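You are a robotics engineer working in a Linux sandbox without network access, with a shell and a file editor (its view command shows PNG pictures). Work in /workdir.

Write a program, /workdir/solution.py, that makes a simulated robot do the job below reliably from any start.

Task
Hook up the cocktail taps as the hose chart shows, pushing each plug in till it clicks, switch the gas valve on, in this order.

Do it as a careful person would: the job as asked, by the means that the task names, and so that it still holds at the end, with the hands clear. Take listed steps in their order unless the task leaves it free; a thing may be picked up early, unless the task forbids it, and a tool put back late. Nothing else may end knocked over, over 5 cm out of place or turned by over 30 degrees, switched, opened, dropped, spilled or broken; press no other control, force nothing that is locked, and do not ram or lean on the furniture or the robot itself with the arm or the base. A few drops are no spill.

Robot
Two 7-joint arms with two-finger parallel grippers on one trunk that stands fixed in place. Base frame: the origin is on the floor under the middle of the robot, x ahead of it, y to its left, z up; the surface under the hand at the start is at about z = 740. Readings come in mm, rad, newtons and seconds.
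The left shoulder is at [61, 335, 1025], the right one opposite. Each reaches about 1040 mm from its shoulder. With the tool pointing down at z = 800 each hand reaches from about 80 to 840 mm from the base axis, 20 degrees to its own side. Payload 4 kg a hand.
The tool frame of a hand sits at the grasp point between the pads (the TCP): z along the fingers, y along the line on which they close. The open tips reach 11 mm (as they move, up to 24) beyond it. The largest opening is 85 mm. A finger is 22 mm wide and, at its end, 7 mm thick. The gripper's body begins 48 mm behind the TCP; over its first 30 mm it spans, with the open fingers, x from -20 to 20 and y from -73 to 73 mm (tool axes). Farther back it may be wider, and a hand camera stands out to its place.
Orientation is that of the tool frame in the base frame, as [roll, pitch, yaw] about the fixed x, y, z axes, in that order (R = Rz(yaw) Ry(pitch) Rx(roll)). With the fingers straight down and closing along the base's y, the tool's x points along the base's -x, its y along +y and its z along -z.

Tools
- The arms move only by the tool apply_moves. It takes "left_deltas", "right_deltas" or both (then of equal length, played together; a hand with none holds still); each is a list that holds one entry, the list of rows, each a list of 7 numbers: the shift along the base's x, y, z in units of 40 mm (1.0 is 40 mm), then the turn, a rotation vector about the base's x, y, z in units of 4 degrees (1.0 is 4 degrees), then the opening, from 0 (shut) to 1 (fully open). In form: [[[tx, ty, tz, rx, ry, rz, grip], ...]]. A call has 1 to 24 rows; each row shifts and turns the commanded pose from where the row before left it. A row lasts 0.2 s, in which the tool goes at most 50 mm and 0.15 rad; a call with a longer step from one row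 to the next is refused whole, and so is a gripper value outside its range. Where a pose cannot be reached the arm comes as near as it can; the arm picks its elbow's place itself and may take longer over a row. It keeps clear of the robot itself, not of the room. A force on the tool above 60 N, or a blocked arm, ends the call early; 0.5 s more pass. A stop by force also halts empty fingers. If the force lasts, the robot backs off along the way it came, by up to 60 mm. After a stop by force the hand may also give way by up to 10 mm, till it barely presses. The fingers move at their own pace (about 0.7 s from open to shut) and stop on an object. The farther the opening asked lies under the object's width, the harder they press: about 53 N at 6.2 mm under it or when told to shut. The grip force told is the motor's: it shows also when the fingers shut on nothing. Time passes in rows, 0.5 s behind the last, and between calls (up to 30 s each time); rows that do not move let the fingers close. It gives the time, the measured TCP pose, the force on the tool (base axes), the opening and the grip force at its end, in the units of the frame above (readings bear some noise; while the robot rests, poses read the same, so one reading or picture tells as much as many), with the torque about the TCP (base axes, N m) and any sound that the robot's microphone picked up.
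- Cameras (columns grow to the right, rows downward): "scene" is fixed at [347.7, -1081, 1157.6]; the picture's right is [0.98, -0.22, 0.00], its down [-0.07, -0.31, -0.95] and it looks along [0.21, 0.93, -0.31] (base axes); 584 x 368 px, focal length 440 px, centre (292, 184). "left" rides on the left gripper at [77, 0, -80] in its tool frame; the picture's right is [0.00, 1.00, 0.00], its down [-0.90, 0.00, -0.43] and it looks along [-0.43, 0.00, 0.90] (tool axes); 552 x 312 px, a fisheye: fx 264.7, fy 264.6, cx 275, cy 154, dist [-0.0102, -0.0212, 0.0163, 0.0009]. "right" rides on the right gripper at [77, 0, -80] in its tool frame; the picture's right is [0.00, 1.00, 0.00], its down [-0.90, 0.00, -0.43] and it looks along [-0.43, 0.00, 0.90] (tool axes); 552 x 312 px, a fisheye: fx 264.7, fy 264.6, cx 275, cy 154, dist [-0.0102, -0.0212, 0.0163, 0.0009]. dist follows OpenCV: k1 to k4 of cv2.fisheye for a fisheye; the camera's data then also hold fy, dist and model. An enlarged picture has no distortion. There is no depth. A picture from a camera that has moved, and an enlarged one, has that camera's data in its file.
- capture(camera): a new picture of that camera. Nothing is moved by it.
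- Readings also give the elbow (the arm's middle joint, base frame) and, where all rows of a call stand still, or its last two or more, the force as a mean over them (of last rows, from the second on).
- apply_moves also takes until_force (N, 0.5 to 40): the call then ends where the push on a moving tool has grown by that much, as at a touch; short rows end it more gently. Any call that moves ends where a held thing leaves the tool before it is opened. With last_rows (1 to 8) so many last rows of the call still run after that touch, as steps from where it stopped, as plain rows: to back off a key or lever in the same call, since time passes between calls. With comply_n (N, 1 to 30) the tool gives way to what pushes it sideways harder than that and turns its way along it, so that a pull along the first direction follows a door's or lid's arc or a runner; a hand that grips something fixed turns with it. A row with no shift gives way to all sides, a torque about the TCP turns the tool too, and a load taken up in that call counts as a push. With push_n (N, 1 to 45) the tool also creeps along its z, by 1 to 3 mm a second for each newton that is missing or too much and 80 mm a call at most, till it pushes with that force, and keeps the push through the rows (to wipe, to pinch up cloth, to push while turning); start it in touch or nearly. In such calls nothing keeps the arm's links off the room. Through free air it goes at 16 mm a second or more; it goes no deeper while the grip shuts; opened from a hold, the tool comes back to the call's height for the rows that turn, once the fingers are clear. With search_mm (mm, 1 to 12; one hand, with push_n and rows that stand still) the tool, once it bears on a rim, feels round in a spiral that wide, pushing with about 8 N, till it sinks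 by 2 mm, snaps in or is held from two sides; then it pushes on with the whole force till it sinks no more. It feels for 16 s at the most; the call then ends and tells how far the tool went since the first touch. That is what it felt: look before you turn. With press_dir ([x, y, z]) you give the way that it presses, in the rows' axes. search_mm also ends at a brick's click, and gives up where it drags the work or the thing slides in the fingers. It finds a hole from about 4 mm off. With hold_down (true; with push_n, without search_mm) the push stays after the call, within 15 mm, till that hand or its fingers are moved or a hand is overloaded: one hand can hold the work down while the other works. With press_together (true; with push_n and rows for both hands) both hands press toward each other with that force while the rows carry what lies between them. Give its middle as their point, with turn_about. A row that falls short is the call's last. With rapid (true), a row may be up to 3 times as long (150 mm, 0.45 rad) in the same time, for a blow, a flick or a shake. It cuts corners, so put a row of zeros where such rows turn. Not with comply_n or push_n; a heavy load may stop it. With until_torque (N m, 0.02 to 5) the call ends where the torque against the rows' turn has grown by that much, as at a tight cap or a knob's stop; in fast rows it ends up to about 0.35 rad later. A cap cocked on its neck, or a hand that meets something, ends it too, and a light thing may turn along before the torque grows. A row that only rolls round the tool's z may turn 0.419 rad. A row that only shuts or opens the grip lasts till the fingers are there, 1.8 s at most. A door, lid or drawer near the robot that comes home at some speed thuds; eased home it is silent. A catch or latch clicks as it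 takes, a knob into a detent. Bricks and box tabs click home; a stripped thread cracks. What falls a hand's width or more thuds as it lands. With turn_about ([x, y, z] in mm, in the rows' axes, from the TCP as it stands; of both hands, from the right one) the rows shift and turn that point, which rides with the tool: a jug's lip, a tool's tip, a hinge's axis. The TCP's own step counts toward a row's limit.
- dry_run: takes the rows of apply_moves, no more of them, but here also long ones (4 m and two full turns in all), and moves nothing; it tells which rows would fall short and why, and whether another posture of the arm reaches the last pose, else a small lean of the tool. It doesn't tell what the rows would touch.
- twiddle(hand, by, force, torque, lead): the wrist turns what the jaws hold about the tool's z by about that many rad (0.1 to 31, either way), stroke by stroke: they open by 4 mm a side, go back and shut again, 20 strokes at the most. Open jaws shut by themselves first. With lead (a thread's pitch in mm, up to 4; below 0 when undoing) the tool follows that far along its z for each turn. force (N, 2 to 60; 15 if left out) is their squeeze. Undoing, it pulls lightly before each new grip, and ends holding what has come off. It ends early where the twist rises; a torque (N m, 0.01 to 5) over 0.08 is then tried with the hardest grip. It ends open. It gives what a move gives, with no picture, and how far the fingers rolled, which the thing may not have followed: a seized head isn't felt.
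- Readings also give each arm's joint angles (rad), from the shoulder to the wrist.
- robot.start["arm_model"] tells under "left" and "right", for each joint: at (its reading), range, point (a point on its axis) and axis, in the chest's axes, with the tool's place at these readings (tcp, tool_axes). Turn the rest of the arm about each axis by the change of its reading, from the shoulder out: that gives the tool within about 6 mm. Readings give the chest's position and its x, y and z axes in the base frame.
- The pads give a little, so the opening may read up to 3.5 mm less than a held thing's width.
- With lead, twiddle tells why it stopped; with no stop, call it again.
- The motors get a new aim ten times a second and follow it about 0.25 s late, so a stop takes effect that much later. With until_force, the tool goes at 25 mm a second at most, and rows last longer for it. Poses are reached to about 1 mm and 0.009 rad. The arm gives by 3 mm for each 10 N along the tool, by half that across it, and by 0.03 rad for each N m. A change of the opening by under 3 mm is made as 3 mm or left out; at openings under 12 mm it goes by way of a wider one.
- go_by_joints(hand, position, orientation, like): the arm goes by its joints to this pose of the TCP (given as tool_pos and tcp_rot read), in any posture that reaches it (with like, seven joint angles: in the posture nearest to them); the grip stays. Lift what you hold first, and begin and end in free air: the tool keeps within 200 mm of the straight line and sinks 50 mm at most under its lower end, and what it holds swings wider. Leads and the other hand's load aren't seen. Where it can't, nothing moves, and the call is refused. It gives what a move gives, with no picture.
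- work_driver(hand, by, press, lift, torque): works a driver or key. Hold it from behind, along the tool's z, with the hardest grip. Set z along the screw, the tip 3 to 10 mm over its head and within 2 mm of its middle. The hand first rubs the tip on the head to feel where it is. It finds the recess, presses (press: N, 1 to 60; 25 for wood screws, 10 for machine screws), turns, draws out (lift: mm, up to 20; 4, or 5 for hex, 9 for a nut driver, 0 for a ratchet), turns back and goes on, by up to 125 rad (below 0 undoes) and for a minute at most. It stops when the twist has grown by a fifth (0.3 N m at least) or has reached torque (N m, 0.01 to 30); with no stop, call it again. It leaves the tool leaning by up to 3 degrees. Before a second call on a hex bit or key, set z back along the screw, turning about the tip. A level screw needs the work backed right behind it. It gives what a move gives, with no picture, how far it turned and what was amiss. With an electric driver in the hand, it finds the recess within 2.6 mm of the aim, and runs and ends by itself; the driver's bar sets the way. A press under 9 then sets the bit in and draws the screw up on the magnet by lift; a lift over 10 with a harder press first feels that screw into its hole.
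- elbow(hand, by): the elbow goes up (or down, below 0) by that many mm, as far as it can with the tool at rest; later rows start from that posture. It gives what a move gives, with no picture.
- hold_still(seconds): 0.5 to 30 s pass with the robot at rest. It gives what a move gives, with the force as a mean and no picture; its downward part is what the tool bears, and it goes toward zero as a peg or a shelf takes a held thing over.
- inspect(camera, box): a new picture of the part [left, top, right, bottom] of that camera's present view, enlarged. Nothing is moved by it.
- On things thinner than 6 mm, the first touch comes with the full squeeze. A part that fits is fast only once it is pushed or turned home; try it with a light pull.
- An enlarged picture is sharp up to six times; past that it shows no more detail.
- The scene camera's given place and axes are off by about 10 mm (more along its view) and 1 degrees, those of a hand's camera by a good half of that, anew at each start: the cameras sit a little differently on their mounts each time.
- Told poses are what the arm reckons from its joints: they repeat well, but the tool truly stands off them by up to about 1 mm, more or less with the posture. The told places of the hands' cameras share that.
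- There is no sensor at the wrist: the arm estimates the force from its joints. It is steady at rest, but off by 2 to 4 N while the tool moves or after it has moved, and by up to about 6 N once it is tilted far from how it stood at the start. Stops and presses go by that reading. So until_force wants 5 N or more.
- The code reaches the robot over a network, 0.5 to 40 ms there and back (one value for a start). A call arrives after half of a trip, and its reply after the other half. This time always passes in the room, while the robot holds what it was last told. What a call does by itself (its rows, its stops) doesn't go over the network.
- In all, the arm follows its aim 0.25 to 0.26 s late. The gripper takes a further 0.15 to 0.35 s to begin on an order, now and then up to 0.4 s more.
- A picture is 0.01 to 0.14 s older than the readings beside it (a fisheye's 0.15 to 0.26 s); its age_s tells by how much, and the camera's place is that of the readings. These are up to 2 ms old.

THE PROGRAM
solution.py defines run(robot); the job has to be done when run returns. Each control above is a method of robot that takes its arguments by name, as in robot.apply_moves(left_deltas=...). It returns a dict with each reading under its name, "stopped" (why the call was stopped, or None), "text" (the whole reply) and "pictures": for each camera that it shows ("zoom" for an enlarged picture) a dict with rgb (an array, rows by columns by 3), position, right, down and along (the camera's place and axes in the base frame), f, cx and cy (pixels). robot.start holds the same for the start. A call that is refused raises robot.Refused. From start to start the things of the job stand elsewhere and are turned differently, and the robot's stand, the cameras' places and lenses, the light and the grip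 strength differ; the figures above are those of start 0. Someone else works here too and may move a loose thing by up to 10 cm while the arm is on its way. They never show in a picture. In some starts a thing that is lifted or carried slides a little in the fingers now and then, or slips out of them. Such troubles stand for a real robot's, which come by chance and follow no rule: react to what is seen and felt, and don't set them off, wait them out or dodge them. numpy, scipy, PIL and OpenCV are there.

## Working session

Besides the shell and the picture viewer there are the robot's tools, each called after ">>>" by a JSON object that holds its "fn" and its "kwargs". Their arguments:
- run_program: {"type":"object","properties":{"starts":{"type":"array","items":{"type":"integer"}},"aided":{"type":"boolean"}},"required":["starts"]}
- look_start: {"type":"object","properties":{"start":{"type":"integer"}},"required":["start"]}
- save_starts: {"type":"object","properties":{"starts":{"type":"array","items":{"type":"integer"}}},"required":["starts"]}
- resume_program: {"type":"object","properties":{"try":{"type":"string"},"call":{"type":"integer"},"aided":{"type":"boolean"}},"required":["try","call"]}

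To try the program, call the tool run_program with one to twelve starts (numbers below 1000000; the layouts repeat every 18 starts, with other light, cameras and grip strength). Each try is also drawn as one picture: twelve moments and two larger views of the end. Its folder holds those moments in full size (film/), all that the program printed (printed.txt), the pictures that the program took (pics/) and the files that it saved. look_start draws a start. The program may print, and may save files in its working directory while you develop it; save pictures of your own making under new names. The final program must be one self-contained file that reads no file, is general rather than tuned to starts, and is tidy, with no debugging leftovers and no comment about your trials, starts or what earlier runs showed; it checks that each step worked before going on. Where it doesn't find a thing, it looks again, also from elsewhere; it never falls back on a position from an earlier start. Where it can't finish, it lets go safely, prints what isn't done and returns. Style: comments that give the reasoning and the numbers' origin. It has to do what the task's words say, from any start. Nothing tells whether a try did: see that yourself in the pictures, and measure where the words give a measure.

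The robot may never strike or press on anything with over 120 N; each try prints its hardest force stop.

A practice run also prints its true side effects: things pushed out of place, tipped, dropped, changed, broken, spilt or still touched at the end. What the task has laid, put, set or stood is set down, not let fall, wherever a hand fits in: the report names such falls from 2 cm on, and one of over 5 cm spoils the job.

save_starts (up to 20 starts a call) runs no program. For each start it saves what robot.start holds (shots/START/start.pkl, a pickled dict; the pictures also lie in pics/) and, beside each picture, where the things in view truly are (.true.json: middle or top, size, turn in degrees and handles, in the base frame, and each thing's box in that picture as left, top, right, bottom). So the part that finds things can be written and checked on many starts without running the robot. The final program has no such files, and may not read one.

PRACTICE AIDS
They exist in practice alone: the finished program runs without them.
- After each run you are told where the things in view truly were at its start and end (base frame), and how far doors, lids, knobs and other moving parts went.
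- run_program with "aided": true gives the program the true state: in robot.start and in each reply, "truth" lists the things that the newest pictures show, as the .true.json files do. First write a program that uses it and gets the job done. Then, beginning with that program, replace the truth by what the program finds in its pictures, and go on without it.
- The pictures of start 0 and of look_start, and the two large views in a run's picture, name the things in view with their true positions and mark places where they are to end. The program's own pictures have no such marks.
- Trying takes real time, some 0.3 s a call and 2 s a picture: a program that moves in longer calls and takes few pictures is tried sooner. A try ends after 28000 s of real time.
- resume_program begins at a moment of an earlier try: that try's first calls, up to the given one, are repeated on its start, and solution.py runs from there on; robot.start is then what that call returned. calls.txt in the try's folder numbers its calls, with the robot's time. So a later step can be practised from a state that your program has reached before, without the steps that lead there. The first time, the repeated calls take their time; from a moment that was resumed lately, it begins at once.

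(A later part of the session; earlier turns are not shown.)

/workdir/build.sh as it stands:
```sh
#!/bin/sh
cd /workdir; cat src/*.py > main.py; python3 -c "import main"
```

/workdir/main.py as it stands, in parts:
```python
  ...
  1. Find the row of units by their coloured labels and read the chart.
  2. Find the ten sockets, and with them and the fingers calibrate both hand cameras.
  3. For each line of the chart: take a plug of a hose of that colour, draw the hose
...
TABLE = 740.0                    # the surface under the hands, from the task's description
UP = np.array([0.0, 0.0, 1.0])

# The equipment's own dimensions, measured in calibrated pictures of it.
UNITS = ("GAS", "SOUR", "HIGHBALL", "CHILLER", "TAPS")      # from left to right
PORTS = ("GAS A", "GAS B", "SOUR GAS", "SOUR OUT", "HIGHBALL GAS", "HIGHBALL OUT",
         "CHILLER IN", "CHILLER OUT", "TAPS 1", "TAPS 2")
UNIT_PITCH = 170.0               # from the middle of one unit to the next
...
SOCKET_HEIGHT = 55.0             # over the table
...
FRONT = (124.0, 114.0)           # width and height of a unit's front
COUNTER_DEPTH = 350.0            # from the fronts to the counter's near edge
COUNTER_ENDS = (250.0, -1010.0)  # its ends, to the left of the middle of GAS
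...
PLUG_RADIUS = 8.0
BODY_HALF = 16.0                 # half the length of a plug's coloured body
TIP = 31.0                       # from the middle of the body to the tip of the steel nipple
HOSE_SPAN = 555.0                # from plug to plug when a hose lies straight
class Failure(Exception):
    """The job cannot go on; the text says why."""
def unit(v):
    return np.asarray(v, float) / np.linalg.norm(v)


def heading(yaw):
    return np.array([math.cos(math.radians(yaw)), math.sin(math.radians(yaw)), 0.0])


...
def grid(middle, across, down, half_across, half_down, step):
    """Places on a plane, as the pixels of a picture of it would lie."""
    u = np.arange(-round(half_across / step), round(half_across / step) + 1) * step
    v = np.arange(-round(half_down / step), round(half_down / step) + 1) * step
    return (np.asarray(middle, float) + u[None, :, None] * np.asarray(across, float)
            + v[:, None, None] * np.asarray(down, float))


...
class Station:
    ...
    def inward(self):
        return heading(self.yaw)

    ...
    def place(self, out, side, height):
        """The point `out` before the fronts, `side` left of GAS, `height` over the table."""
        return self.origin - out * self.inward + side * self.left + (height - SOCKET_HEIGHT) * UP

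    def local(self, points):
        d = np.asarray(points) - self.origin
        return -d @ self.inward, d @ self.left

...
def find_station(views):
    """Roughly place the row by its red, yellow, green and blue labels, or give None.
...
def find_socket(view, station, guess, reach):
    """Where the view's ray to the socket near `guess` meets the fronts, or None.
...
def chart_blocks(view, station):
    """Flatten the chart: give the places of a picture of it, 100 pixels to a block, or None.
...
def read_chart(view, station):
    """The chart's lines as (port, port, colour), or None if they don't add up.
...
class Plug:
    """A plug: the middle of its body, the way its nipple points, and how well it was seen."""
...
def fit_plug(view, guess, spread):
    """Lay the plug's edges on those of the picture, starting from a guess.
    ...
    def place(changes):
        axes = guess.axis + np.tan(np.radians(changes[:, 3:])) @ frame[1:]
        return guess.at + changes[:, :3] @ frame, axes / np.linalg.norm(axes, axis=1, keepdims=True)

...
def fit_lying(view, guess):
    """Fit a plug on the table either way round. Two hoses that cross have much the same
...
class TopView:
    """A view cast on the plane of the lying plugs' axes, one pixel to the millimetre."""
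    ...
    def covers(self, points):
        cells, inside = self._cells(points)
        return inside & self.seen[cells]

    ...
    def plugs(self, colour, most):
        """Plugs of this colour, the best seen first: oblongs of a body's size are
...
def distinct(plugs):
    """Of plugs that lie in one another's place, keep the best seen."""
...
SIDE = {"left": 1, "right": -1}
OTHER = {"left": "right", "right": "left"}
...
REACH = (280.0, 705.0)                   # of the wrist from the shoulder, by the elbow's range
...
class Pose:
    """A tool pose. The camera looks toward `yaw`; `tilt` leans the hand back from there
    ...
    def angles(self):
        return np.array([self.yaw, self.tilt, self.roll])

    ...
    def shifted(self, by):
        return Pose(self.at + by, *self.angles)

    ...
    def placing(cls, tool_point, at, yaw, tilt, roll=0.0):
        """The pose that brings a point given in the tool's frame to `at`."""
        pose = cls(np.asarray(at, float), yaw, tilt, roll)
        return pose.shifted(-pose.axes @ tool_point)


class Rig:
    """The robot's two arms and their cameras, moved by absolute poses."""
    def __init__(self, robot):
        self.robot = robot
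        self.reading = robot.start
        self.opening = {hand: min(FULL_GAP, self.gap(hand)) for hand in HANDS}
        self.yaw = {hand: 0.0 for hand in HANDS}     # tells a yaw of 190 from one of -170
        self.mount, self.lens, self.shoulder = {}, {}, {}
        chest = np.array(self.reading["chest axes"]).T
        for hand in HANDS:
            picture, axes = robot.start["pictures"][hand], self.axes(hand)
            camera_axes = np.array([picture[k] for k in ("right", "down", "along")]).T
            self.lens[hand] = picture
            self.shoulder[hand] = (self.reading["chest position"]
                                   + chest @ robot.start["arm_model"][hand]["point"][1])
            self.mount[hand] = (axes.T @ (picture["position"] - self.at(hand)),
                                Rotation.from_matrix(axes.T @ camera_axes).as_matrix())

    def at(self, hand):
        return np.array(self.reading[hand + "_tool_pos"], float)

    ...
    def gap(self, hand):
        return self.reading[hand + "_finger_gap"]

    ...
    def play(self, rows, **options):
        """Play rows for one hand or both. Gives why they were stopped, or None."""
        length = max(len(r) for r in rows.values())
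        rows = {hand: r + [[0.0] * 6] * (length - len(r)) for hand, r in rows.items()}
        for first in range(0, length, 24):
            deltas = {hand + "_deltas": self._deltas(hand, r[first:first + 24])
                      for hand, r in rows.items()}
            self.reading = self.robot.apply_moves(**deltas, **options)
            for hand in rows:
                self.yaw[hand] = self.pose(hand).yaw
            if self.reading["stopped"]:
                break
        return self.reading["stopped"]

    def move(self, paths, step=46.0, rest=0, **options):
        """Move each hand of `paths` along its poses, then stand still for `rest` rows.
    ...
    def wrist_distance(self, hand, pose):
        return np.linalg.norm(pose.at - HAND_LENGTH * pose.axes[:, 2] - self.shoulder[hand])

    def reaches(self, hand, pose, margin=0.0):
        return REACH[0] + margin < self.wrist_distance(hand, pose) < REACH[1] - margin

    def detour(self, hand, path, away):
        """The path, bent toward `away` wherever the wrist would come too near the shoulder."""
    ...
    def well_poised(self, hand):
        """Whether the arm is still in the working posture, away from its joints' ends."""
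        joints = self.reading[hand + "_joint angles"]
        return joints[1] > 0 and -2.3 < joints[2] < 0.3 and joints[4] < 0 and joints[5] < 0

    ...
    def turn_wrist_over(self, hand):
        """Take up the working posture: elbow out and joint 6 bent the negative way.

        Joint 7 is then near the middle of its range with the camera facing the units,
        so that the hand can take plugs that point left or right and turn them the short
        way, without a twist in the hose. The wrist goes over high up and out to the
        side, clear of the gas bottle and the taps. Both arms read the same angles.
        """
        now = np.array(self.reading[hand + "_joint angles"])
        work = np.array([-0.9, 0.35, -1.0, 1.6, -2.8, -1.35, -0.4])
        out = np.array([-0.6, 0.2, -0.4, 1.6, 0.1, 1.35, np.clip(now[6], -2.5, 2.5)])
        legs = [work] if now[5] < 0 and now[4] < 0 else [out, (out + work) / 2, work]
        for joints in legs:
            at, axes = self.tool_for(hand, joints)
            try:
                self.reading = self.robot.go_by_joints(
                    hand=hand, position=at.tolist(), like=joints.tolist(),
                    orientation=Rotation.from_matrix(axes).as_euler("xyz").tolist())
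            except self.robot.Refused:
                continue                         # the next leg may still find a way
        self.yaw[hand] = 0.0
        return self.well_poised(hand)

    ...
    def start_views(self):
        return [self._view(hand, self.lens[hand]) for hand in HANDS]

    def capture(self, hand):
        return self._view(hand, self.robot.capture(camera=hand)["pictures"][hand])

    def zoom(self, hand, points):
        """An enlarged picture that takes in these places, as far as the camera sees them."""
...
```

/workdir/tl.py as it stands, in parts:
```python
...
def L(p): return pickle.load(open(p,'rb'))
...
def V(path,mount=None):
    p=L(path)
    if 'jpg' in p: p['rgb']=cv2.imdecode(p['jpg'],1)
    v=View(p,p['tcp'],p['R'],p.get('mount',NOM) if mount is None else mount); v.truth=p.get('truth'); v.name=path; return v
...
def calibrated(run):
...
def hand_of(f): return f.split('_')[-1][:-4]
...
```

View /workdir/v/a.png

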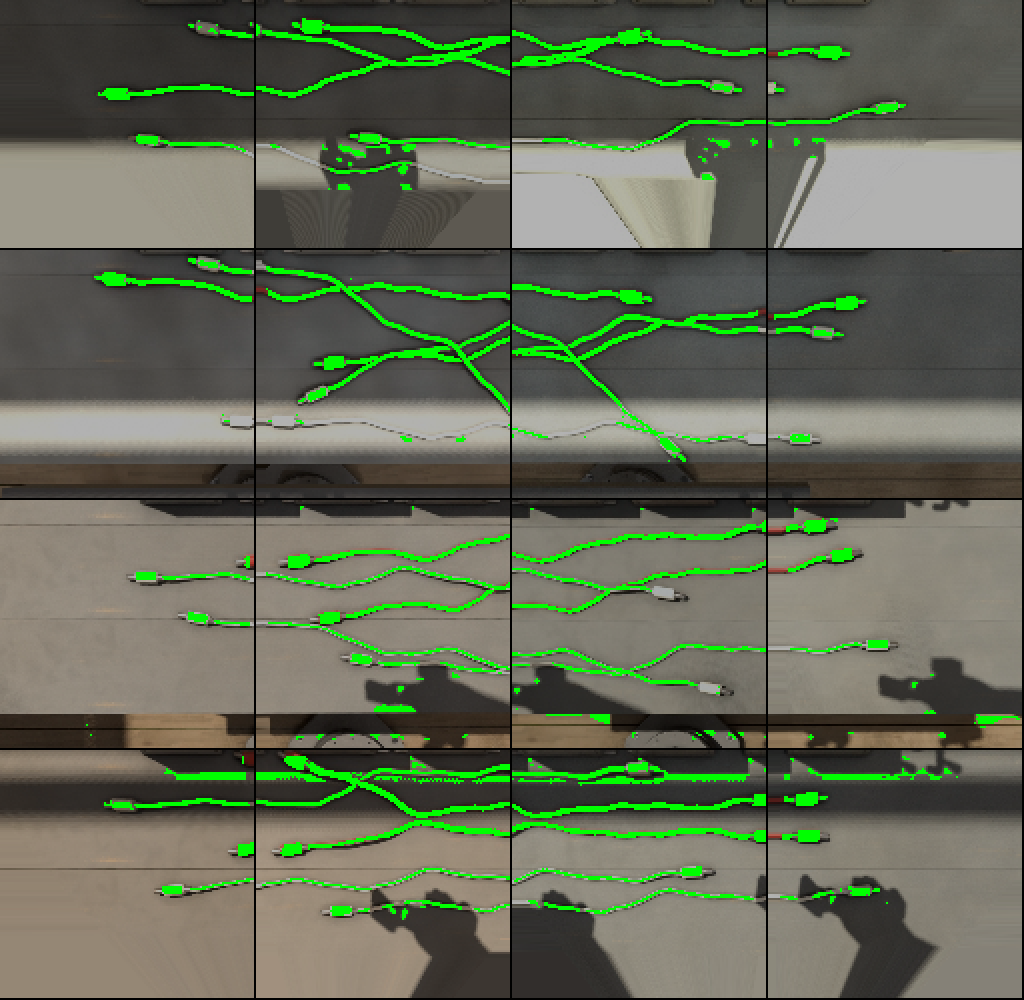

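```bash
cd /workdir && cat > src/h_bench.py <<'E'
# ---------------------------------------------------------------------------- what lies where

FINGER_TIP = 23.5                # the nearly shut fingers reach so far beyond the grasp point
PAD_HALF = 11.0
# The hand's outline by depth along the tool's z: half its thickness, and half its width
# at an opening of 28. From the task's figures and the other hand's pictures of it.
OUTLINE = np.array([(-130, 40, 45), (-82, 38, 60), (-65, 20, 66), (-45, 20, 60),
                    (-22, 20, 44), (-10, 13, 30), (FINGER_TIP, PAD_HALF, 21)], float)
CAMERA_CORNERS = np.array([(100, y, z) for y in (-25, 25) for z in (-62, -100)], float)
YAW_RANGE = {"left": -205.0, "right": -155.0}    # each wrist turns a full round from here
HOLD_TILT = 8.0                  # leaning back so far keeps the knuckles off the fronts
HOLD_ALONG = -2.0                # the pads' middle, from the middle of the body
TETHER = 470.0                   # so far from its other end a plug still has a slack hose
UNSEEN = 300.0                   # a plug that has jumped this far could be any plug


@dataclass
class Grip:
    """A way to take a plug. Only an upright grip on the body will do for pushing it in;
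    the others serve to tow it to a better place."""
    hand: str
    pose: Pose
    opening: float
    along: float
    upright: bool
    cost: float
    middle: np.ndarray           # the plug's middle and axis in the tool's frame
    axis: np.ndarray

    @property
    def on_body(self):
        return abs(self.along) < BODY_HALF


class Bench:
    """What is known of the plugs, and where the hands can go among them."""

    def __init__(self, rig, station, links):
        self.rig, self.station = rig, station
        self.loose = [Plug(colour, None, None) for _, _, colour in links for _ in range(2)]
        self.seated = {}             # port: plug
        self.tops = []               # the newest top views
        self.phantoms = []           # places where a close look showed no plug after all

    def lying(self, colour):
        return [plug for plug in self.loose if plug.colour == colour]

    def take_stock(self, plugs, found):
        """Tell which of the `found` is which of the known `plugs`.

        Mostly all but one hose have stayed put. The root of the distance makes the
        match keep those where they were, and leaves what has moved to the moved one.
        """
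        cost = np.full((len(plugs), len(found) + len(plugs)), 5.5)       # 5.5: not seen at all
        for i, plug in enumerate(plugs):
            for j, seen in enumerate(found):
                moved = UNSEEN if plug.at is None else (
                    np.linalg.norm(seen.at - plug.at) + 30 * np.linalg.norm(seen.axis - plug.axis))
                cost[i, j] = math.sqrt(min(moved, UNSEEN)) / 4 + 6 * max(0.7 - seen.score, 0)
        for i, j in zip(*linear_sum_assignment(cost)):
            if j < len(found):
                plugs[i].at, plugs[i].axis, plugs[i].score = found[j].at, found[j].axis, found[j].score
            else:
                plugs[i].score = 0.0

    # -- room

    def room(self, pose):
        """By how many mm the hand clears the fronts and the plugs that sit in them."""
        depths = np.linspace(OUTLINE[0, 0], FINGER_TIP, 32)
        halves = np.array([np.interp(depths, OUTLINE[:, 0], OUTLINE[:, k]) for k in (1, 2)])
        hull = np.vstack([np.c_[i * halves[0], j * halves[1], depths]
                          for i in (-1, 1) for j in (-1, 0, 1)] + [CAMERA_CORNERS])
        hull = pose.at + hull @ pose.axes.T
        out, side = self.station.local(hull)
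        beside = np.abs(side + 2 * UNIT_PITCH) - 2 * UNIT_PITCH - FRONT[0] / 2
        least = np.max([out, beside, hull[:, 2] - TABLE - FRONT[1]], 0).min()
        for port in self.seated:                 # the plug, and the hose as far as it stands out
            points = self.station.socket(port) - np.arange(0, 70, 10)[:, None] * self.station.inward
            x, y, z = ((points - pose.at) @ pose.axes).T
            gaps = [np.abs(v) - np.interp(z, OUTLINE[:, 0], OUTLINE[:, k]) for k, v in ((1, x), (2, y))]
            least = min(least, np.max([*gaps, z - FINGER_TIP], 0).min() - PLUG_RADIUS)
        return least

    def taken(self, points, tops, plug):
        """Whether hoses, or plugs other than `plug`, lie at these places."""
        taken = np.any([top.taken(points) for top in tops], 0)
        for other in self.loose:
            if other is not plug and other.score > 0:
                along, across = ((points - other.at) @ heading(other.yaw + a) for a in (0, 90))
                taken |= (np.abs(along) < 19) & (np.abs(across) < 11)
                taken |= (np.abs(along - 3) < 29) & (np.abs(across) < 5)
        return taken

    # -- grips

    def facing(self, hand, yaw):
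        return (yaw - YAW_RANGE[hand]) % 360 + YAW_RANGE[hand]

    def grip_pose(self, hand, at, yaw, tilt, lean, opening):
        """The pose with the fingers at `at` and their lowest corner on the table."""
        turned = math.radians(yaw - self.station.yaw)                    # `lean`: toward the robot
        pose = Pose(at, self.facing(hand, yaw), tilt + lean * math.cos(turned), -lean * math.sin(turned))
        half = (opening + 2 * PLUG_RADIUS) / 4 + 7                       # half way shut
        lowest = at[2] + pose.axes[2, 2] * FINGER_TIP - np.abs(pose.axes[2, :2]) @ [PAD_HALF, half]
        return pose.shifted(pose.axes[:, 2] * (TABLE - 0.3 - lowest) / pose.axes[2, 2])

    def hands_for(self, port):
        """The hands that can push a plug into this socket, the nearer first."""
        socket = self.station.socket(port)
        pose = Pose.placing([0, 0, 17], socket - BODY_HALF * self.station.inward,
                            self.station.yaw, HOLD_TILT)
        hands = sorted(HANDS, key=lambda hand: self.rig.wrist_distance(hand, pose))
        return hands[:1] + [hand for hand in hands[1:] if self.rig.reaches(hand, pose, 40)]

    def can_take(self, hands, at, yaw):
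        """Whether one of the hands could take a plug there upright, hoses aside."""
        poses = {hand: self.grip_pose(hand, at, yaw, HOLD_TILT, 0, 28) for hand in hands}
        return any(self.rig.reaches(hand, pose, 15) and self.room(pose) > 12
                   for hand, pose in poses.items())

    def best_grip(self, plug, wanted, tops, hands=HANDS, failed=()):
        """The most promising grip by one of `hands`, or None. An upright grip by a
        `wanted` hand costs under 20; one that can only tow costs more."""
        grips = []
        # Along the plug, opening, radius there, cost. The last two: nipple and ferrule.
        for along, opening, radius, cost in ((HOLD_ALONG, 28, 8, 0), (HOLD_ALONG, 23, 8, 3),
                                             (-6, 23, 8, 6), (2, 23, 8, 8),
                                             (30, 18, 3.5, 28), (-30, 20, 4.5, 32)):
            at = plug.at + along * heading(plug.yaw)
            swept = [at + a * heading(plug.yaw) + b * heading(plug.yaw + 90)
                     for a in np.linspace(-PAD_HALF, PAD_HALF, 6)
                     for b in np.outer((-1, 1), np.linspace(radius + 3.5, opening / 2 + 7, 4)).ravel()]
            cost += 200 * self.taken(np.array(swept), tops, plug).mean() + 15 * failed.count(along)
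            for hand, lean in itertools.product(hands, (None, 0, 10, 16, 22, 28, -12, -22)):
                upright = lean is None
                if upright and (hand not in wanted or abs(along) > BODY_HALF):
                    continue
                pose = self.grip_pose(hand, at, plug.yaw, HOLD_TILT * upright, lean or 0, opening)
                room = self.room(pose)
                if room > 0 and self.rig.reaches(hand, pose):
                    extra = 0 if upright else 20 * (abs(along) < BODY_HALF) + abs(lean) / 3
                    extra += 2 * max(4 - room, 0) + self.rig.wrist_distance(hand, pose) / 300
                    grips.append(Grip(hand, pose, opening, along, upright, cost + extra,
                                      (plug.at - pose.at) @ pose.axes, plug.axis @ pose.axes))
        return min(grips, key=lambda grip: grip.cost, default=None)

    def free_spot(self, plug, carrier, wanted, anchor):
        """The nearest clear place from which a `wanted` hand can take the plug, or None.

        `anchor` is the socket that holds the hose's other end, if one does.
        """
        station, ahead = self.station, heading(plug.yaw)
        spots = np.array([station.place(out, side, PLUG_RADIUS) for out in range(90, 291, 10)
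                          for side in np.arange(COUNTER_ENDS[1] + 130, COUNTER_ENDS[0] - 120, 15)])
        patch = grid([0, 0, 0], ahead, heading(plug.yaw + 90), 30, 30, 4.0).reshape(-1, 3)
        crowd = self.taken(spots[:, None] + patch, self.tops, plug).mean(1)
        way = np.linalg.norm(spots - plug.at, axis=1)
        # Going backward would push the plug into a loop of its own hose.
        cost = way + 2 * np.maximum((plug.at - spots) @ ahead, 0) + 2500 * crowd + 40 * (crowd > 0)
        for k in np.argsort(cost):
            if (way[k] > 35 and (anchor is None or np.linalg.norm(spots[k] - anchor) < TETHER)
                    and self.can_take([carrier], spots[k], plug.yaw)
                    and self.can_take(wanted, spots[k], plug.yaw)):
                return spots[k]
        return None


E
cat > src/i_job.py <<'E'
# ---------------------------------------------------------------------------- the job

CRUISE = 165.0                   # at this height the fingers clear the units and the valve
LOOKOUT = (223.0, 370.0)         # out and up: from here a camera sees the counter's whole depth
LOOKOUT_SIDES = {"left": -80.0, "right": -620.0}
APART = 420.0                    # between the hands, so that neither wrist is in the way
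LANE = 115.0                     # a plug is carried so far out, clear of those that sit
SURE, DOUBTFUL = 0.7, 0.45       # scores: a plug for sure; worth an enlarged picture


class Job:
    def __init__(self, robot):
        self.rig = Rig(robot)
        self.station = self.bench = self.links = None
        self.valve_open = False

    # -- getting about

    def rise(self, hand, height=CRUISE):
        pose = self.rig.pose(hand)
        return [pose.shifted(UP * (TABLE + height - pose.at[2]))] if pose.at[2] < TABLE + height - 25 else []

    def travel(self, goals, rest=3):
        """Take empty hands to these poses, over everything. Tells whether they got there."""
        rig = self.rig
        for again in (False, True):
            for hand in goals:
                if again or not rig.well_poised(hand):
                    self.poise(hand)
            paths = {hand: rig.detour(hand, self.rise(hand) + [goal], UP) for hand, goal in goals.items()}
            if rig.move(paths, rest=rest):
                return True
        return False

    def poise(self, hand):
        """Go back to the working posture, from well above and before the equipment."""
        pose = self.rig.pose(hand)
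        out, side = self.station.local(pose.at)
        clear = Pose(self.station.place(max(out, 180), side, max(pose.at[2] - TABLE, 300)), *pose.angles)
        self.rig.move({hand: self.rise(hand) + [clear]})
        self.rig.turn_wrist_over(hand)

    def lookout(self, hand, side):
        """The pose for looking down at the counter, as near to `side` as the arm reaches."""
        for share in np.linspace(1, 0, 21):
            at = LOOKOUT_SIDES[hand] + share * (side - LOOKOUT_SIDES[hand])
            pose = Pose(self.station.place(LOOKOUT[0], at, LOOKOUT[1]), self.station.yaw)
            if self.rig.reaches(hand, pose, 15):
                break
        return pose

    def make_way(self, hand, at):
        """Send the other, empty hand aside if this one is to go to `at`."""
        other, side = OTHER[hand], self.station.local(at)[1]
        limit = side + SIDE[other] * APART
        now = self.rig.at(other)
        if SIDE[other] * (self.station.local(now)[1] - limit) < -20 or now[2] < TABLE + 300:
            side = SIDE[other] * max(SIDE[other] * limit, SIDE[other] * LOOKOUT_SIDES[other])
            self.travel({other: self.lookout(other, side)}, rest=0)

    # -- getting to know the place

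    def find_units(self):
        """Place the row roughly, looking round from above if the first pictures don't show it."""
        rig = self.rig
        self.station = find_station(rig.start_views())
        for hand in ("right", "left"):
            if not (rig.turn_wrist_over(hand) or rig.turn_wrist_over(hand)):
                raise Failure(f"the {hand} arm can't take up its working posture")
        for yaw in (0, -25, 25):
            if self.station is None:
                rig.move({hand: [Pose(np.array([330, 230 * SIDE[hand], TABLE + 400]), yaw, 15)]
                          for hand in HANDS}, rest=3)
                self.station = find_station([rig.capture(hand) for hand in HANDS])
        if self.station is None:
            raise Failure("the row of units isn't seen")

    def read_links(self):
        """Read the chart behind the row, from a second and third place if need be."""
        rig, station = self.rig, self.station
        for out, side, height, tilt in ((135, -310, 520, 52), (170, -400, 480, 55), (100, -250, 560, 45),
                                        (200, -340, 540, 48)):
            at = station.place(out, side, height)
            hand = "left" if at[1] > 0 else "right"
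            self.make_way(hand, at)
            self.travel({hand: Pose(at, station.yaw, tilt)}, rest=1)
            places = chart_blocks(rig.capture(hand), station)
            if places is not None:
                self.links = read_chart(rig.zoom(hand, places[::20, ::20]), station)
            self.poise(hand)
            if self.links:
                return
        raise Failure("the hose chart can't be read")

    def calibrate(self):
        """Look at the sockets from several sides: turning about them tells an offset
        of a camera on its hand from an offset of the whole row."""
        rig, told, views = self.rig, dict(self.rig.mount), []
        for extra in (0, 25):
            for sides, yaw, distance, height in (((0, -425), 0, 120, 200), ((-85, -595), 40, 110, 190),
                                                 ((-85, -595), -40, 110, 190), ((-255, -680), 0, 80, 180)):
                facing = self.station.yaw + yaw
                aims = {hand: self.station.place(0, side + extra, height + extra)
                        for hand, side in zip(HANDS, sides)}
                self.travel({hand: Pose(aim - distance * heading(facing), facing, 15)
                             for hand, aim in aims.items()})
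                for hand, aim in aims.items():
                    around = grid([*aim[:2], TABLE + SOCKET_HEIGHT], self.station.left, UP, 150, 50, 50)
                    views.append((hand, rig.zoom(hand, around)))
            station, mounts, counts = calibrate(views, self.station, told)
            if min(counts.values()) >= 9:
                self.station, rig.mount = station, mounts
                return
        raise Failure("too few sockets are seen")

    # -- finding plugs

    def look_down(self, hand, middle, half_length, half_depth):
        station = self.station
        middle = np.array([middle[0], middle[1], TABLE])
        corners = [middle + i * (half_length + 25) * station.left + j * half_depth * station.inward
                   for i in (-1, 1) for j in (-1, 1)]
        return TopView(self.rig.zoom(hand, corners), middle, half_length, half_depth, station)

    def seek(self, plugs, tops):
        """Find these plugs of one colour anew, with an enlarged look at doubtful finds."""
        if not plugs:
            return
        colour, sources = plugs[0].colour, {}
        for top in tops:
            sources.update({plug: top.view.hand for plug in top.plugs(colour, 10)})
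        found = []
        for plug in distinct(sources)[:len(plugs) + 5]:
            if plug.score < SURE:
                if (len(found) >= len(plugs) or plug.score < DOUBTFUL
                        or any(np.linalg.norm(plug.at - at) < 10 for at in self.bench.phantoms)):
                    continue
                view = self.rig.zoom(sources[plug], grid(plug.at, [1, 0, 0], [0, 1, 0], 50, 50, 50))
                plug = fit_lying(view, plug)
            if plug.score > DOUBTFUL + 0.1:
                found.append(plug)
        self.bench.take_stock(plugs, found)

    def survey(self, shift=0.0):
        """Look over the whole counter with both hands; `shift` changes the point of view."""
        sides = {hand: LOOKOUT_SIDES[hand] + shift for hand in HANDS}
        self.travel({hand: self.lookout(hand, sides[hand]) for hand in HANDS})
        self.bench.tops = [self.look_down(hand, self.station.place(180, LOOKOUT_SIDES[hand] + half, 0), 190, 180)
                           for hand in HANDS for half in (160, -170)]
        for colour in ("red", "white"):
            self.seek(self.bench.lying(colour), self.bench.tops)

    def find(self, plugs):
        """Survey until these plugs are seen, or all points of view are used up."""
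        for shift in (0, 90, -90):
            self.survey(shift)
            if all(plug.score > 0 for plug in plugs):
                return True
        return False

    def look_closely(self, hand, plug):
        """Hover over a plug and place it exactly. Gives the top view, or None if it has gone."""
        over = plug.at + 32 * heading(plug.yaw)      # the plug is then 12 degrees off the vertical
        pose = Pose(np.array([over[0], over[1], TABLE + CRUISE]), self.bench.facing(hand, plug.yaw))
        while self.rig.wrist_distance(hand, pose) < REACH[0] + 10:
            pose = pose.shifted(10 * UP)
        while not self.rig.reaches(hand, pose) and pose.at[2] < TABLE + 200:
            pose = pose.shifted(10 * unit((self.rig.shoulder[hand] - pose.at) * [1, 1, 0]))
        self.make_way(hand, pose.at)
        if not self.travel({hand: pose}):
            return None
        top = self.look_down(hand, plug.at, 55, 55)
        near = [seen for seen in top.plugs(plug.colour, 3) + [fit_lying(top.view, plug)]
                if np.linalg.norm((seen.at - plug.at)[:2]) < 22 and seen.score > DOUBTFUL]
        if not near:
            self.bench.phantoms.append(plug.at)
            return None
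        seen = max(near, key=lambda seen: seen.score - np.linalg.norm(seen.at - plug.at) / 100)
        plug.at, plug.axis, plug.score = seen.at, seen.axis, seen.score
        return top

    # -- taking plugs

    def holds(self, grip):
        low, high = (13.0, 17.5) if grip.on_body else (3.0, 11.0)
        return low < self.rig.gap(grip.hand) < high

    def close_on(self, grip):
        """Go down to the grip and shut. Tells whether the fingers got down to the table."""
        rig, hand, back = self.rig, grip.hand, -grip.pose.axes[:, 2]
        rig.opening[hand] = grip.opening
        if not rig.move({hand: [grip.pose.shifted(120 * back), grip.pose.shifted(35 * back)]}, step=30):
            return False
        rig.move({hand: [grip.pose.shifted(10 * back)]}, step=5, until_force=10)
        if not rig.reading["stopped"]:
            rig.move({hand: [grip.pose]}, step=2.5, until_force=10)
        short = (rig.at(hand) - grip.pose.at) @ back
        if short < 9:                                # else they stand on something, above the plug
            rig.grip(hand, 0)
        return short < 2.5

    def let_go(self, hand, opening=28.0):
        self.rig.grip(hand, opening)
        pose = self.rig.pose(hand)
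        self.rig.move({hand: [pose.shifted(-110 * pose.axes[:, 2])]}, step=25)

    def held_plug(self, grip, colour):
        """The plug where the grip has it, by the arm's readings."""
        axes = self.rig.axes(grip.hand)
        return Plug(colour, self.rig.at(grip.hand) + axes @ grip.middle, axes @ grip.axis)

    def note_lying(self, grip, plug):
        """The plug has left the fingers: it should be on the table under them."""
        held = self.held_plug(grip, plug.colour)
        plug.at, plug.axis = np.array([*held.at[:2], TABLE + PLUG_RADIUS]), heading(held.yaw)
        if plug not in self.bench.loose:
            self.bench.loose.append(plug)

    def tow(self, grip, plug, wanted, anchor):
        """Carry a plug just over the hoses to a clear place and set it down there."""
        rig, hand = self.rig, grip.hand
        self.note_lying(grip, plug)
        spot = self.bench.free_spot(plug, hand, wanted, anchor)
        if spot is not None:
            self.make_way(hand, spot)
            start = rig.pose(hand)
            end = Pose.placing(grip.middle, spot + 2 * UP, start.yaw, HOLD_TILT * grip.upright)
            lifted = start.shifted(3 * UP + 30 * unit((spot - plug.at) * [1, 1, 0])) if start.roll ** 2 > 4 else start
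            path = [lifted, lifted.shifted(20 * UP), end.shifted(20 * UP)]
            if rig.move({hand: rig.detour(hand, path, self.station.inward)}, step=5, until_force=15):
                rig.move({hand: [end]}, step=4, until_force=8)
            self.note_lying(grip, plug)
        self.let_go(hand, grip.opening)

    def fetch(self, plug, port, anchor=None):
        """Get the plug into a hand that can push it into `port`; gives the grip."""
        bench, wanted, failed = self.bench, self.bench.hands_for(port), []
        for _ in range(9):
            grip = bench.best_grip(plug, wanted, bench.tops, failed=failed) if plug.score > 0 else None
            top = grip and self.look_closely(grip.hand, plug)
            grip = top and bench.best_grip(plug, wanted, [top], [grip.hand], failed)
            if not grip:
                self.find([plug])
                continue
            down = self.close_on(grip)
            if not self.holds(grip):
                failed.append(grip.along)
                self.let_go(grip.hand, grip.opening + 3)
            elif down and grip.upright:
                bench.loose.remove(plug)
                return grip
            else:
                grip.middle = (plug.at - self.rig.at(grip.hand)) @ self.rig.axes(grip.hand)
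                self.tow(grip, plug, wanted, anchor)
        raise Failure(f"a {plug.colour} plug for {PORTS[port]} can't be taken")

    def carry(self, grip, places, **options):
        """Take the held plug's middle through (place, yaw)s. Tells whether it is still held."""
        path = [Pose.placing(grip.middle, at, yaw, HOLD_TILT) for at, yaw in places]
        self.make_way(grip.hand, path[-1].at)
        there = self.rig.move({grip.hand: self.rig.detour(grip.hand, path, self.station.inward)}, **options)
        return there and self.holds(grip)

    # -- finding a hose's other end

    def draw_out(self, grip, first, ports):
        """Draw the hose lengthwise by its held plug while the other hand watches.

        Gives the plug that follows, or None. The drawing goes on till that plug lies
        where it can be taken, and near enough to stay put while the first goes in.
        """
        rig, bench, station, watcher = self.rig, self.bench, self.station, OTHER[grip.hand]
        others, wanted = bench.lying(first.colour), bench.hands_for(ports[1])
        second = others[0] if len(others) == 1 else None
        way = math.copysign(1, first.axis @ station.left)
        out, side = station.local(first.at)
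        out, yaw = np.clip(out, LANE - 15, COUNTER_DEPTH - 70), rig.pose(grip.hand).yaw

        def suits(at):
            return (np.linalg.norm(at - station.socket(ports[0])) < TETHER + 20
                    and bench.can_take(wanted, at, station.yaw - 90 * way))

        def watch():
            """See the plugs near the hose's far end; give how far each has moved."""
            middle = station.place(180, side - way * HOSE_SPAN, 0)
            self.travel({watcher: self.lookout(watcher, SIDE[watcher] * max(
                SIDE[watcher] * station.local(middle)[1], SIDE[watcher] * side + APART))})
            top = self.look_down(watcher, middle, 200, 180)
            near = {plug: plug.at for plug in others if plug.score == 0 or top.covers(plug.at)}
            self.seek(list(near), [top])
            return top, {plug: np.linalg.norm(plug.at - at) for plug, at in near.items()
                         if at is not None and plug.score > 0}

        self.carry(grip, [(first.at + (SOCKET_HEIGHT - PLUG_RADIUS) * UP, yaw)], step=12)
        top, _ = watch()
        for _ in range(6):
            if second and second.score > 0 and suits(second.at):
                taking = bench.best_grip(second, wanted, [top])
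                if taking and taking.cost < 12:
                    break
            far = second.at if second and second.score > 0 else station.place(out, side - way * HOSE_SPAN, PLUG_RADIUS)
            length = next((d for d in range(70, 300, 25) if suits(far + way * d * station.left)), 70)
            goal = np.clip(side + way * length, COUNTER_ENDS[1] + 50, COUNTER_ENDS[0] - 50)
            pose = Pose.placing(grip.middle, station.place(out, goal, SOCKET_HEIGHT), yaw, HOLD_TILT)
            while rig.wrist_distance(grip.hand, pose) < REACH[0] + 10:
                out, pose = out - 5, pose.shifted(5 * station.inward)
            length, side = abs(goal - side), goal
            if length < 25 or not rig.reaches(grip.hand, pose) or not self.holds(grip):
                break
            # Slowly and feeling for force: the far plug may catch in a hose that is already in.
            free = self.carry(grip, [(station.place(out, side, SOCKET_HEIGHT), yaw)], step=5, until_force=12)
            top, moved = watch()
            followers = [plug for plug, by in moved.items() if by > max(0.4 * length, 15)
                         and HOSE_SPAN - 90 < np.linalg.norm(plug.at - rig.at(grip.hand)) < HOSE_SPAN + 20]
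            if len(followers) == 1 and second is None:
                second = followers[0]
            if not free:
                break
        return second

    # -- pushing plugs in

    def sight_held(self, grip, colour, socket):
        """Measure how the plug sits in the fingers; gives where the socket is seen."""
        guess = self.held_plug(grip, colour)
        view = self.rig.zoom(grip.hand, grid(guess.at + 8 * guess.axis, guess.axis, self.station.left, 40, 20, 20))
        starts = [Plug(colour, guess.at + along * guess.axis, unit(guess.axis + up * UP))
                  for along, up in ((0, 0), (-5, 0), (5, 0), (0, 0.25), (0, -0.25))]
        plug = max((fit_plug(view, start, (5, 1.5, 3, 2, 8)) for start in starts),
                   key=lambda fit: fit.score - np.linalg.norm(fit.at - guess.at) / 200
                   - np.linalg.norm(fit.axis - guess.axis) / 10)
        if plug.score > DOUBTFUL:
            grip.middle, grip.axis = (plug.at - view.tcp) @ view.tool_axes, plug.axis @ view.tool_axes
        seen = find_socket(view, self.station, socket, 4)
        return socket if seen is None else seen

    def aimed(self, grip, socket, gap):
        """The pose that holds the plug level with its tip `gap` before the socket."""
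        tilt = math.degrees(math.atan2(grip.axis[2], -grip.axis[0]))
        return Pose.placing(grip.middle + TIP * grip.axis, socket - gap * self.station.inward,
                            self.station.yaw, tilt)

    def push_home(self, hand):
        """Push along the socket, feeling for the hole if the tip is off it; tells of a click."""
        self.rig.play({hand: [[0.0] * 6] * 4}, push_n=45, search_mm=5, press_dir=self.station.inward.tolist())
        return "snap" in self.rig.reading["text"]

    def insert(self, grip, plug, port):
        """Push the held plug into its socket and let go. If that fails, it ends up on the table."""
        rig, station, hand = self.rig, self.station, grip.hand
        socket, now = station.socket(port), self.held_plug(grip, plug.colour)
        out, side = station.local(now.at)
        yaw = rig.pose(hand).yaw
        lane = (socket - LANE * station.inward, station.yaw)
        route = [(station.place(out, side, SOCKET_HEIGHT), yaw),
                 (station.place(max(out, LANE), side, SOCKET_HEIGHT), yaw), lane]
        if self.carry(grip, route, step=22):
            for _ in range(3):
                rig.move({hand: [self.aimed(grip, socket, 14)]}, step=15, rest=3)
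                seen = self.sight_held(grip, plug.colour, socket)
                if not self.holds(grip) or self.bench.room(self.aimed(grip, seen, BODY_HALF - TIP)) < -2:
                    break                            # it has slid so that the hand would strike
                rig.move({hand: [self.aimed(grip, seen, 2)]}, step=6, until_force=10)
                if self.push_home(hand):
                    self.let_go(hand)
                    self.bench.seated[port] = plug
                    return True
                pose = rig.pose(hand)
                rig.move({hand: [pose.shifted(-20 * station.inward)]}, step=4)
            self.carry(grip, [lane], step=15)
        if self.holds(grip):
            self.tow(grip, plug, self.bench.hands_for(port), None)
        else:
            self.note_lying(grip, plug)
            self.let_go(hand)
        return False

    def plug_in(self, plug, port, anchor, grip=None):
        for _ in range(4):
            if grip is None:
                self.find([plug])
                grip = self.fetch(plug, port, anchor)
            if self.insert(grip, plug, port):
                return
            grip = None
        raise Failure(f"the plug doesn't go into {PORTS[port]}")

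    # -- one hose

    def choose(self, links, shunned):
        """The plug to begin with, and its line of the chart with that plug's port first.

        Hoses near the fronts come first: seated plugs would stand over them, while those
        farther out can later be laid over the finished ones.
        """
        options = []
        for link in links:
            for plug in self.bench.lying(link[2]):
                if plug.score == 0:
                    continue
                out, side = self.station.local(plug.at)
                points_left = plug.axis @ self.station.left > 0
                ports = link[:2] if points_left else link[1::-1]
                grip = self.bench.best_grip(plug, self.bench.hands_for(ports[0]), self.bench.tops)
                if grip:
                    back = (side - self.station.local(self.station.socket(ports[0]))[1]) * (1 if points_left else -1)
                    left_to_draw = COUNTER_ENDS[0] - side if points_left else side - COUNTER_ENDS[1]
                    cost = (out + grip.cost + 0.15 * abs(back) + 2 * max(130 - left_to_draw, 0)
                            + 150 * (grip.hand != ("left" if points_left else "right"))
                            + 200 * shunned.count(plug))
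                    options.append((cost, plug, ports, link))
        return min(options, key=lambda option: option[0], default=(None,) * 4)[1:]

    def hook_up(self):
        todo, shunned = list(self.links), []
        while todo:
            self.find(self.bench.loose)
            first, ports, link = self.choose(todo, shunned)
            if first is None or len(shunned) > 5:
                raise Failure("no hose is found whose ends can be told")
            grip = self.fetch(first, ports[0])
            second = self.draw_out(grip, first, ports)
            if second is None:
                shunned.append(first)
                self.put_away(grip, first, ports[0])
                continue
            self.plug_in(first, ports[0], None, grip)
            self.plug_in(second, ports[1], self.station.socket(ports[0]))
            todo.remove(link)

    def put_away(self, grip, plug, port):
        if self.holds(grip):
            self.tow(grip, plug, self.bench.hands_for(port), None)
        else:
            self.note_lying(grip, plug)
            self.let_go(grip.hand)

    def do(self):
        self.find_units()
        self.read_links()
        self.calibrate()
        self.bench = Bench(self.rig, self.station, self.links)
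        self.hook_up()
        self.survey()


def run(robot):
    job = Job(robot)
    try:
        job.do()
    except Failure as failure:
        print("Not done:", failure)
E
cat > dev.py <<'E'
import pickle, time, sys, numpy as np, cv2, traceback
import main
from main import *
def true_plugs(T):
    out=[]; hoses=[t for t in T if 'hose' in t['name']]
    for t in T:
        if 'plug' not in t['name']: continue
        c=np.array(t['centre']); best=(1e9,None,None)
        for k,h in enumerate(hoses):
            if h['name'][0]!=t['name'][0]: continue
            for e in h['corners'][:2]:
                d=abs(np.linalg.norm(c-e)-25.5)
                if d<best[0]: best=(d,np.array(e),tuple(h['centre']))
        if best[0]>3: yaw=None
        else:
            d=c-best[1]; yaw=np.degrees(np.arctan2(d[1],d[0]))
            e=(t['yaw']+90-yaw+90)%180-90
            if abs(e)<4: yaw+=e
        out.append(dict(colour=t['name'].split()[0],c=c,yaw=yaw,hose=best[2]))
    return out
S={'n':0,'calls':0,'job':None,'depth':0}
LOG=None
def log(*a):
    j=S['job']; t=j.rig.reading['time_s'] if j else 0
    print(f"{t:5.0f} c{S['calls']}"+' '*S['depth'],*a,file=LOG,flush=True)
def fmt(x):
    st=S['job'].station if S['job'] else None
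    if isinstance(x,Plug):
        if x.at is None: return f"<{x.colour[0]} ?>"
        o,s=st.local(x.at); return f"<{x.colour[0]} {o:.0f},{s:.0f} y{x.yaw:.0f} s{x.score:.2f}>"
    if isinstance(x,Grip): return f"[{x.hand} a{x.along} o{x.opening} {'up' if x.upright else 'tow'} {np.round(x.pose.angles[1:])} c{x.cost:.0f}]"
    if isinstance(x,TopView): return 'top'
    if isinstance(x,np.ndarray):
        if x.shape==(3,) and st is not None and x[2]>500: return '(%.1f,%.1f,%.1f)'%(*st.local(x),x[2]-740)
        return str(x.round(1))
    if isinstance(x,(list,tuple)): return '('+' '.join(fmt(y) for y in x)+')'
    if isinstance(x,float): return f'{x:.1f}'
    return str(x)
def hook(robot,save=True):
    """Log what the program does and save every view it takes."""
    global LOG; LOG=open('log.txt','w')
    for name in ('capture','inspect','apply_moves','go_by_joints','hold_still','elbow','dry_run'):
        def wrapf(f,name):
            def g(**k):
                S['calls']+=1
                try: r=f(**k)
                except robot.Refused as e: log('REFUSED',name,str(e)[:150]); raise
                if 'truth' in r: S['truth']=r['truth']
                extra=[l[:170] for l in r['text'].split('\n') if l and not l.startswith(('left_','right_','chest','time_s')) and name not in('capture','inspect')]
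                if extra: log('!',*extra,*[f"{h} F{r[h+'_ft_force']} g{r[h+'_finger_gap']}" for h in HANDS if h+'_deltas' in k])
                if any('reach' in l for l in extra): log('  joints',*[np.round(r[h+'_joint angles'],1) for h in HANDS],*[r[h+'_tool_pos'] for h in HANDS])
                return r
            return g
        setattr(robot,name,wrapf(getattr(robot,name),name))
    for name in ('capture','zoom'):
        def wrapv(f):
            def g(self,hand,*a,**k):
                v=f(self,hand,*a,**k); S['n']+=1
                fr=sys._getframe(1); tag=fr.f_code.co_name
                if tag=='look_down':
                    while tag in('look_down','<listcomp>'): fr=fr.f_back; tag=fr.f_code.co_name
                p=dict(v.picture); p.update(tcp=v.tcp,R=v.tool_axes,mount=self.mount[hand],truth=S.get('truth'),hand=hand,gap=self.gap(hand),time=self.reading['time_s'],station=(S['job'].station.origin,S['job'].station.yaw) if S['job'].station else None)
                ok,buf=cv2.imencode('.jpg',p.pop('rgb'),[1,97]); p['jpg']=buf
                if save: pickle.dump(p,open(f"v{S['n']:03d}_{tag.replace('_','')}_{hand}.pkl",'wb'))
                return v
            return g
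        setattr(Rig,name,wrapv(getattr(Rig,name)))
    def trace(cls,name,before=True,after=None):
        f=getattr(cls,name,None)
        if f is None: return
        def g(self,*a,**k):
            if isinstance(self,Job): S['job']=self
            if before: log(name,*map(fmt,a)); S['depth']+=1
            try: r=f(self,*a,**k)
            finally:
                if before: S['depth']-=1
            if after: log(name,'->',after(self,a,r))
            return r
        setattr(cls,name,g)
    res=lambda s,a,r: fmt(r)
    trace(Job,'find_units',False,lambda s,a,r:s.station); trace(Job,'read_links',False,lambda s,a,r:s.links)
    trace(Job,'calibrate',False,lambda s,a,r:f"{s.station.origin.round(1)} {s.station.yaw:.2f} {[s.rig.mount[h][0].round(1) for h in HANDS]}")
    trace(Job,'survey',False,lambda s,a,r:f"v{S['n']} "+' '.join(map(fmt,s.bench.loose)))
    trace(Job,'choose',False,res); trace(Job,'poise'); trace(Job,'fetch')
    trace(Job,'look_closely',False,lambda s,a,r:f"v{S['n']} {fmt(r)} {fmt(a[1])}")
    trace(Job,'close_on',False,lambda s,a,r:f"{fmt(a[0])} {r} gap {s.rig.gap(a[0].hand)} dz {(s.rig.at(a[0].hand)-a[0].pose.at).round(1)}")
    trace(Job,'tow',False,lambda s,a,r:fmt(a[1])); trace(Job,'draw_out',True,res); trace(Job,'insert',True,res)
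    trace(Job,'sight_held',False,lambda s,a,r:f"v{S['n']} mid {a[0].middle.round(1)} tilt {np.degrees(np.arctan2(a[0].axis[2],-a[0].axis[0])):.1f} gap {s.rig.gap(a[0].hand)} sock {(r-a[2]).round(1)}")
    trace(Job,'push_home',False,lambda s,a,r:f"{r} tcp {fmt(s.rig.at(a[0] if isinstance(a[0],str) else a[0].hand))}")
    for n in ('seat_depth','handle','reseat','turn_valve','check'): trace(Job,n,False,lambda s,a,r:f"v{S['n']} {fmt(a)} {fmt(r)}")
    f=Job.seek
    def seek(self,plugs,tops):
        f(self,plugs,tops)
        if len(tops)==1: log('watch',f"v{S['n']}",fmt(plugs))
    Job.seek=seek
    g=Job.hook_up
    def hook_up(self):
        pickle.dump(dict(station=self.station,mount=self.rig.mount,links=self.links,lens=self.rig.lens,shoulder=self.rig.shoulder,start={k:v for k,v in robot.start.items() if k in('arm_model','pictures')}),open('state.pkl','wb'))
        g(self)
    Job.hook_up=hook_up
def run(robot):
    hook(robot); t=time.time()
    try: main.run(robot)
    except Exception: traceback.print_exc(file=LOG); traceback.print_exc(limit=-2)
    j=S['job']; print('seated',sorted(j.bench.seated) if j.bench else None,'real',round(time.time()-t)); LOG.close()
E
cat > solution.py <<'E'
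import sys
sys.path.insert(0,'/workdir')
import dev
def run(robot): dev.run(robot)
E
./build.sh && cat > /tmp/a.py <<'E'
from tl import *
import dev
class R: pass
for s in (0,3,4,5,9,10,12,16):
    r=R(); r.start=L(f'shots/{s}/start.pkl'); j=Job(r); dev.S['job']=j
    T,st,m=calibrated(f'runs/008_start{s}'); j.station=st; j.links=[(0, 2, 'red'), (1, 4, 'red'), (3, 6, 'white'), (5, 9, 'white'), (7, 8, 'white')]
    b=j.bench=Bench(j.rig,st,j.links); t=time.time()
    b.tops=[TopView(V(f,m[hand_of(f)]),st.place(180,side,0),190,180,st) for f,side in zip(sorted(glob.glob(f'runs/008_start{s}/v*survey*')),(80,-250,-460,-790))]
    for c in('red','white'): b.take_stock(b.lying(c),distinct([p for t in b.tops for p in t.plugs(c,10) if p.score>.6]))
    t1=time.time(); ch=j.choose(j.links,[]); t2=time.time()
    print(s,st.origin[:2],[''.join(h[0] for h in b.hands_for(k)) for k in range(10)],dev.fmt(ch),round(t1-t,1),round(t2-t1,1))
    if s in(0,5,16):
      for p in b.loose:
        if p.score>0: g=b.best_grip(p,HANDS,b.tops); print('   ',dev.fmt(p),dev.fmt(g),dev.fmt(b.free_spot(p,g.hand,HANDS,None)) if g and not g.upright else '')
E
./py /tmp/a.py
```

```text
0 [620.5 190. ] ['l', 'l', 'lr', 'rl', 'r', 'r', 'r', 'r', 'r', 'r'] (<w 38,-561 y-79 s0.82> (6 3) (3 6 white)) 3.7 0.7
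    <r 113,-486 y-84 s0.81> [right a-6 o23 up [ 8. -0.] c8] 
    <r 125,-519 y-71 s0.78> [right a30 o18 tow [ 0. -0.] c29] (110.0,-580.0,8.0)
    <r 229,16 y95 s0.78> [left a-2.0 o28 up [8. 0.] c1] 
    <r 168,58 y94 s0.77> [left a-2.0 o28 up [8. 0.] c1] 
    <w 174,-181 y79 s0.83> [right a-2.0 o28 up [8. 0.] c6] 
    <w 38,-561 y-79 s0.82> [right a-2.0 o28 tow [ 4. 22.] c29] (90.0,-580.0,8.0)
    <w 143,-24 y100 s0.80> [left a-2.0 o28 up [8. 0.] c52] 
    <w 167,-726 y-84 s0.80> [right a-2.0 o28 up [ 8. -0.] c1] 
    <w 258,-617 y-90 s0.79> [right a-2.0 o28 up [ 8. -0.] c1] 
    <w 262,-69 y90 s0.78> [left a-2.0 o28 up [8. 0.] c1] 
3 [620.5 240. ] ['l', 'l', 'l', 'lr', 'rl', 'r', 'r', 'r', 'r', 'r'] (<w 42,-41 y80 s0.81> (3 6) (3 6 white)) 2.4 0.5
4 [670.5 240. ] ['l', 'l', 'l', 'l', 'r', 'r', 'r', 'r', 'r', 'r'] (<w 36,-474 y-71 s0.78> (6 3) (3 6 white)) 2.2 0.5
5 [520.5 190. ] ['l', 'lr', 'lr', 'rl', 'rl', 'rl', 'r', 'r', 'r', 'r'] (<r 43,99 y85 s0.81> (0 2) (0 2 red)) 2.3 0.5
    <r 43,99 y85 s0.81> [left a-2.0 o28 tow [  1. -16.] c26] (90.0,110.0,8.0)
    <r 69,-448 y-96 s0.80> [right a2 o23 up [ 8. -0.] c21] 
    <r 168,-165 y94 s0.80> [right a-2.0 o28 up [8. 0.] c1] 
    <r 79,-706 y-84 s0.80> [right a-2.0 o28 up [ 8. -0.] c1] 
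    <w 214,-140 y114 s0.83> [left a-2.0 o28 up [8. 0.] c1] 
    <w 19,-42 y78 s0.83> [left a-30 o20 tow [  6. -27.] c46] (90.0,-10.0,8.0)
    <w 123,-670 y-96 s0.78> [right a-2.0 o28 up [ 8. -0.] c1] 
    <w 294,-506 y-135 s0.72> [left a-2.0 o23 up [ 8. -0.] c5] 
    <w 282,-637 y-89 s0.61> [right a-2.0 o28 tow [ -0. -22.] c28] (190.0,-670.0,8.0)
9 [570.5 340. ] ['l', 'l', 'l', 'lr', 'lr', 'rl', 'rl', 'r', 'r', 'r'] (<r 89,-112 y95 s0.68> (1 4) (1 4 red)) 3.0 0.5
10 [620.5 190. ] ['l', 'l', 'lr', 'rl', 'r', 'r', 'r', 'r', 'r', 'r'] (<r 30,18 y84 s0.81> (0 2) (0 2 red)) 2.2 0.5
12 [570.5 190. ] ['l', 'l', 'lr', 'rl', 'rl', 'r', 'r', 'r', 'r', 'r'] (<w 42,-558 y-80 s0.83> (6 3) (3 6 white)) 2.2 0.5
16 [570.5 290. ] ['l', 'l', 'l', 'lr', 'rl', 'rl', 'r', 'r', 'r', 'r'] (<w 28,-458 y-85 s0.75> (6 3) (3 6 white)) 2.1 0.6
    <r 73,-646 y-86 s0.80> [right a-2.0 o28 up [ 8. -0.] c1] 
    <r 126,-649 y-89 s0.73> [right a-2.0 o28 up [ 8. -0.] c1] 
    <r 147,-102 y101 s0.68> [left a-2.0 o28 up [8. 0.] c1] 
    <r 13,-108 y79 s0.68> None 
    <w 81,85 y89 s0.84> [left a-2.0 o28 up [8. 0.] c1] 
    <w 240,-176 y92 s0.77> [left a-2.0 o28 up [8. 0.] c1] 
    <w 210,-725 y-86 s0.76> [right a-2.0 o28 up [ 8. -0.] c1] 
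    <w 28,-458 y-85 s0.75> [right a30 o18 tow [ 2. 28.] c74] (180.0,-610.0,8.0)
    <w 182,-539 y-90 s0.73> [right a-2.0 o28 up [ 8. -0.] c1] 
    <w 208,10 y94 s0.73> [left a-2.0 o28 up [8. 0.] c1] 
```

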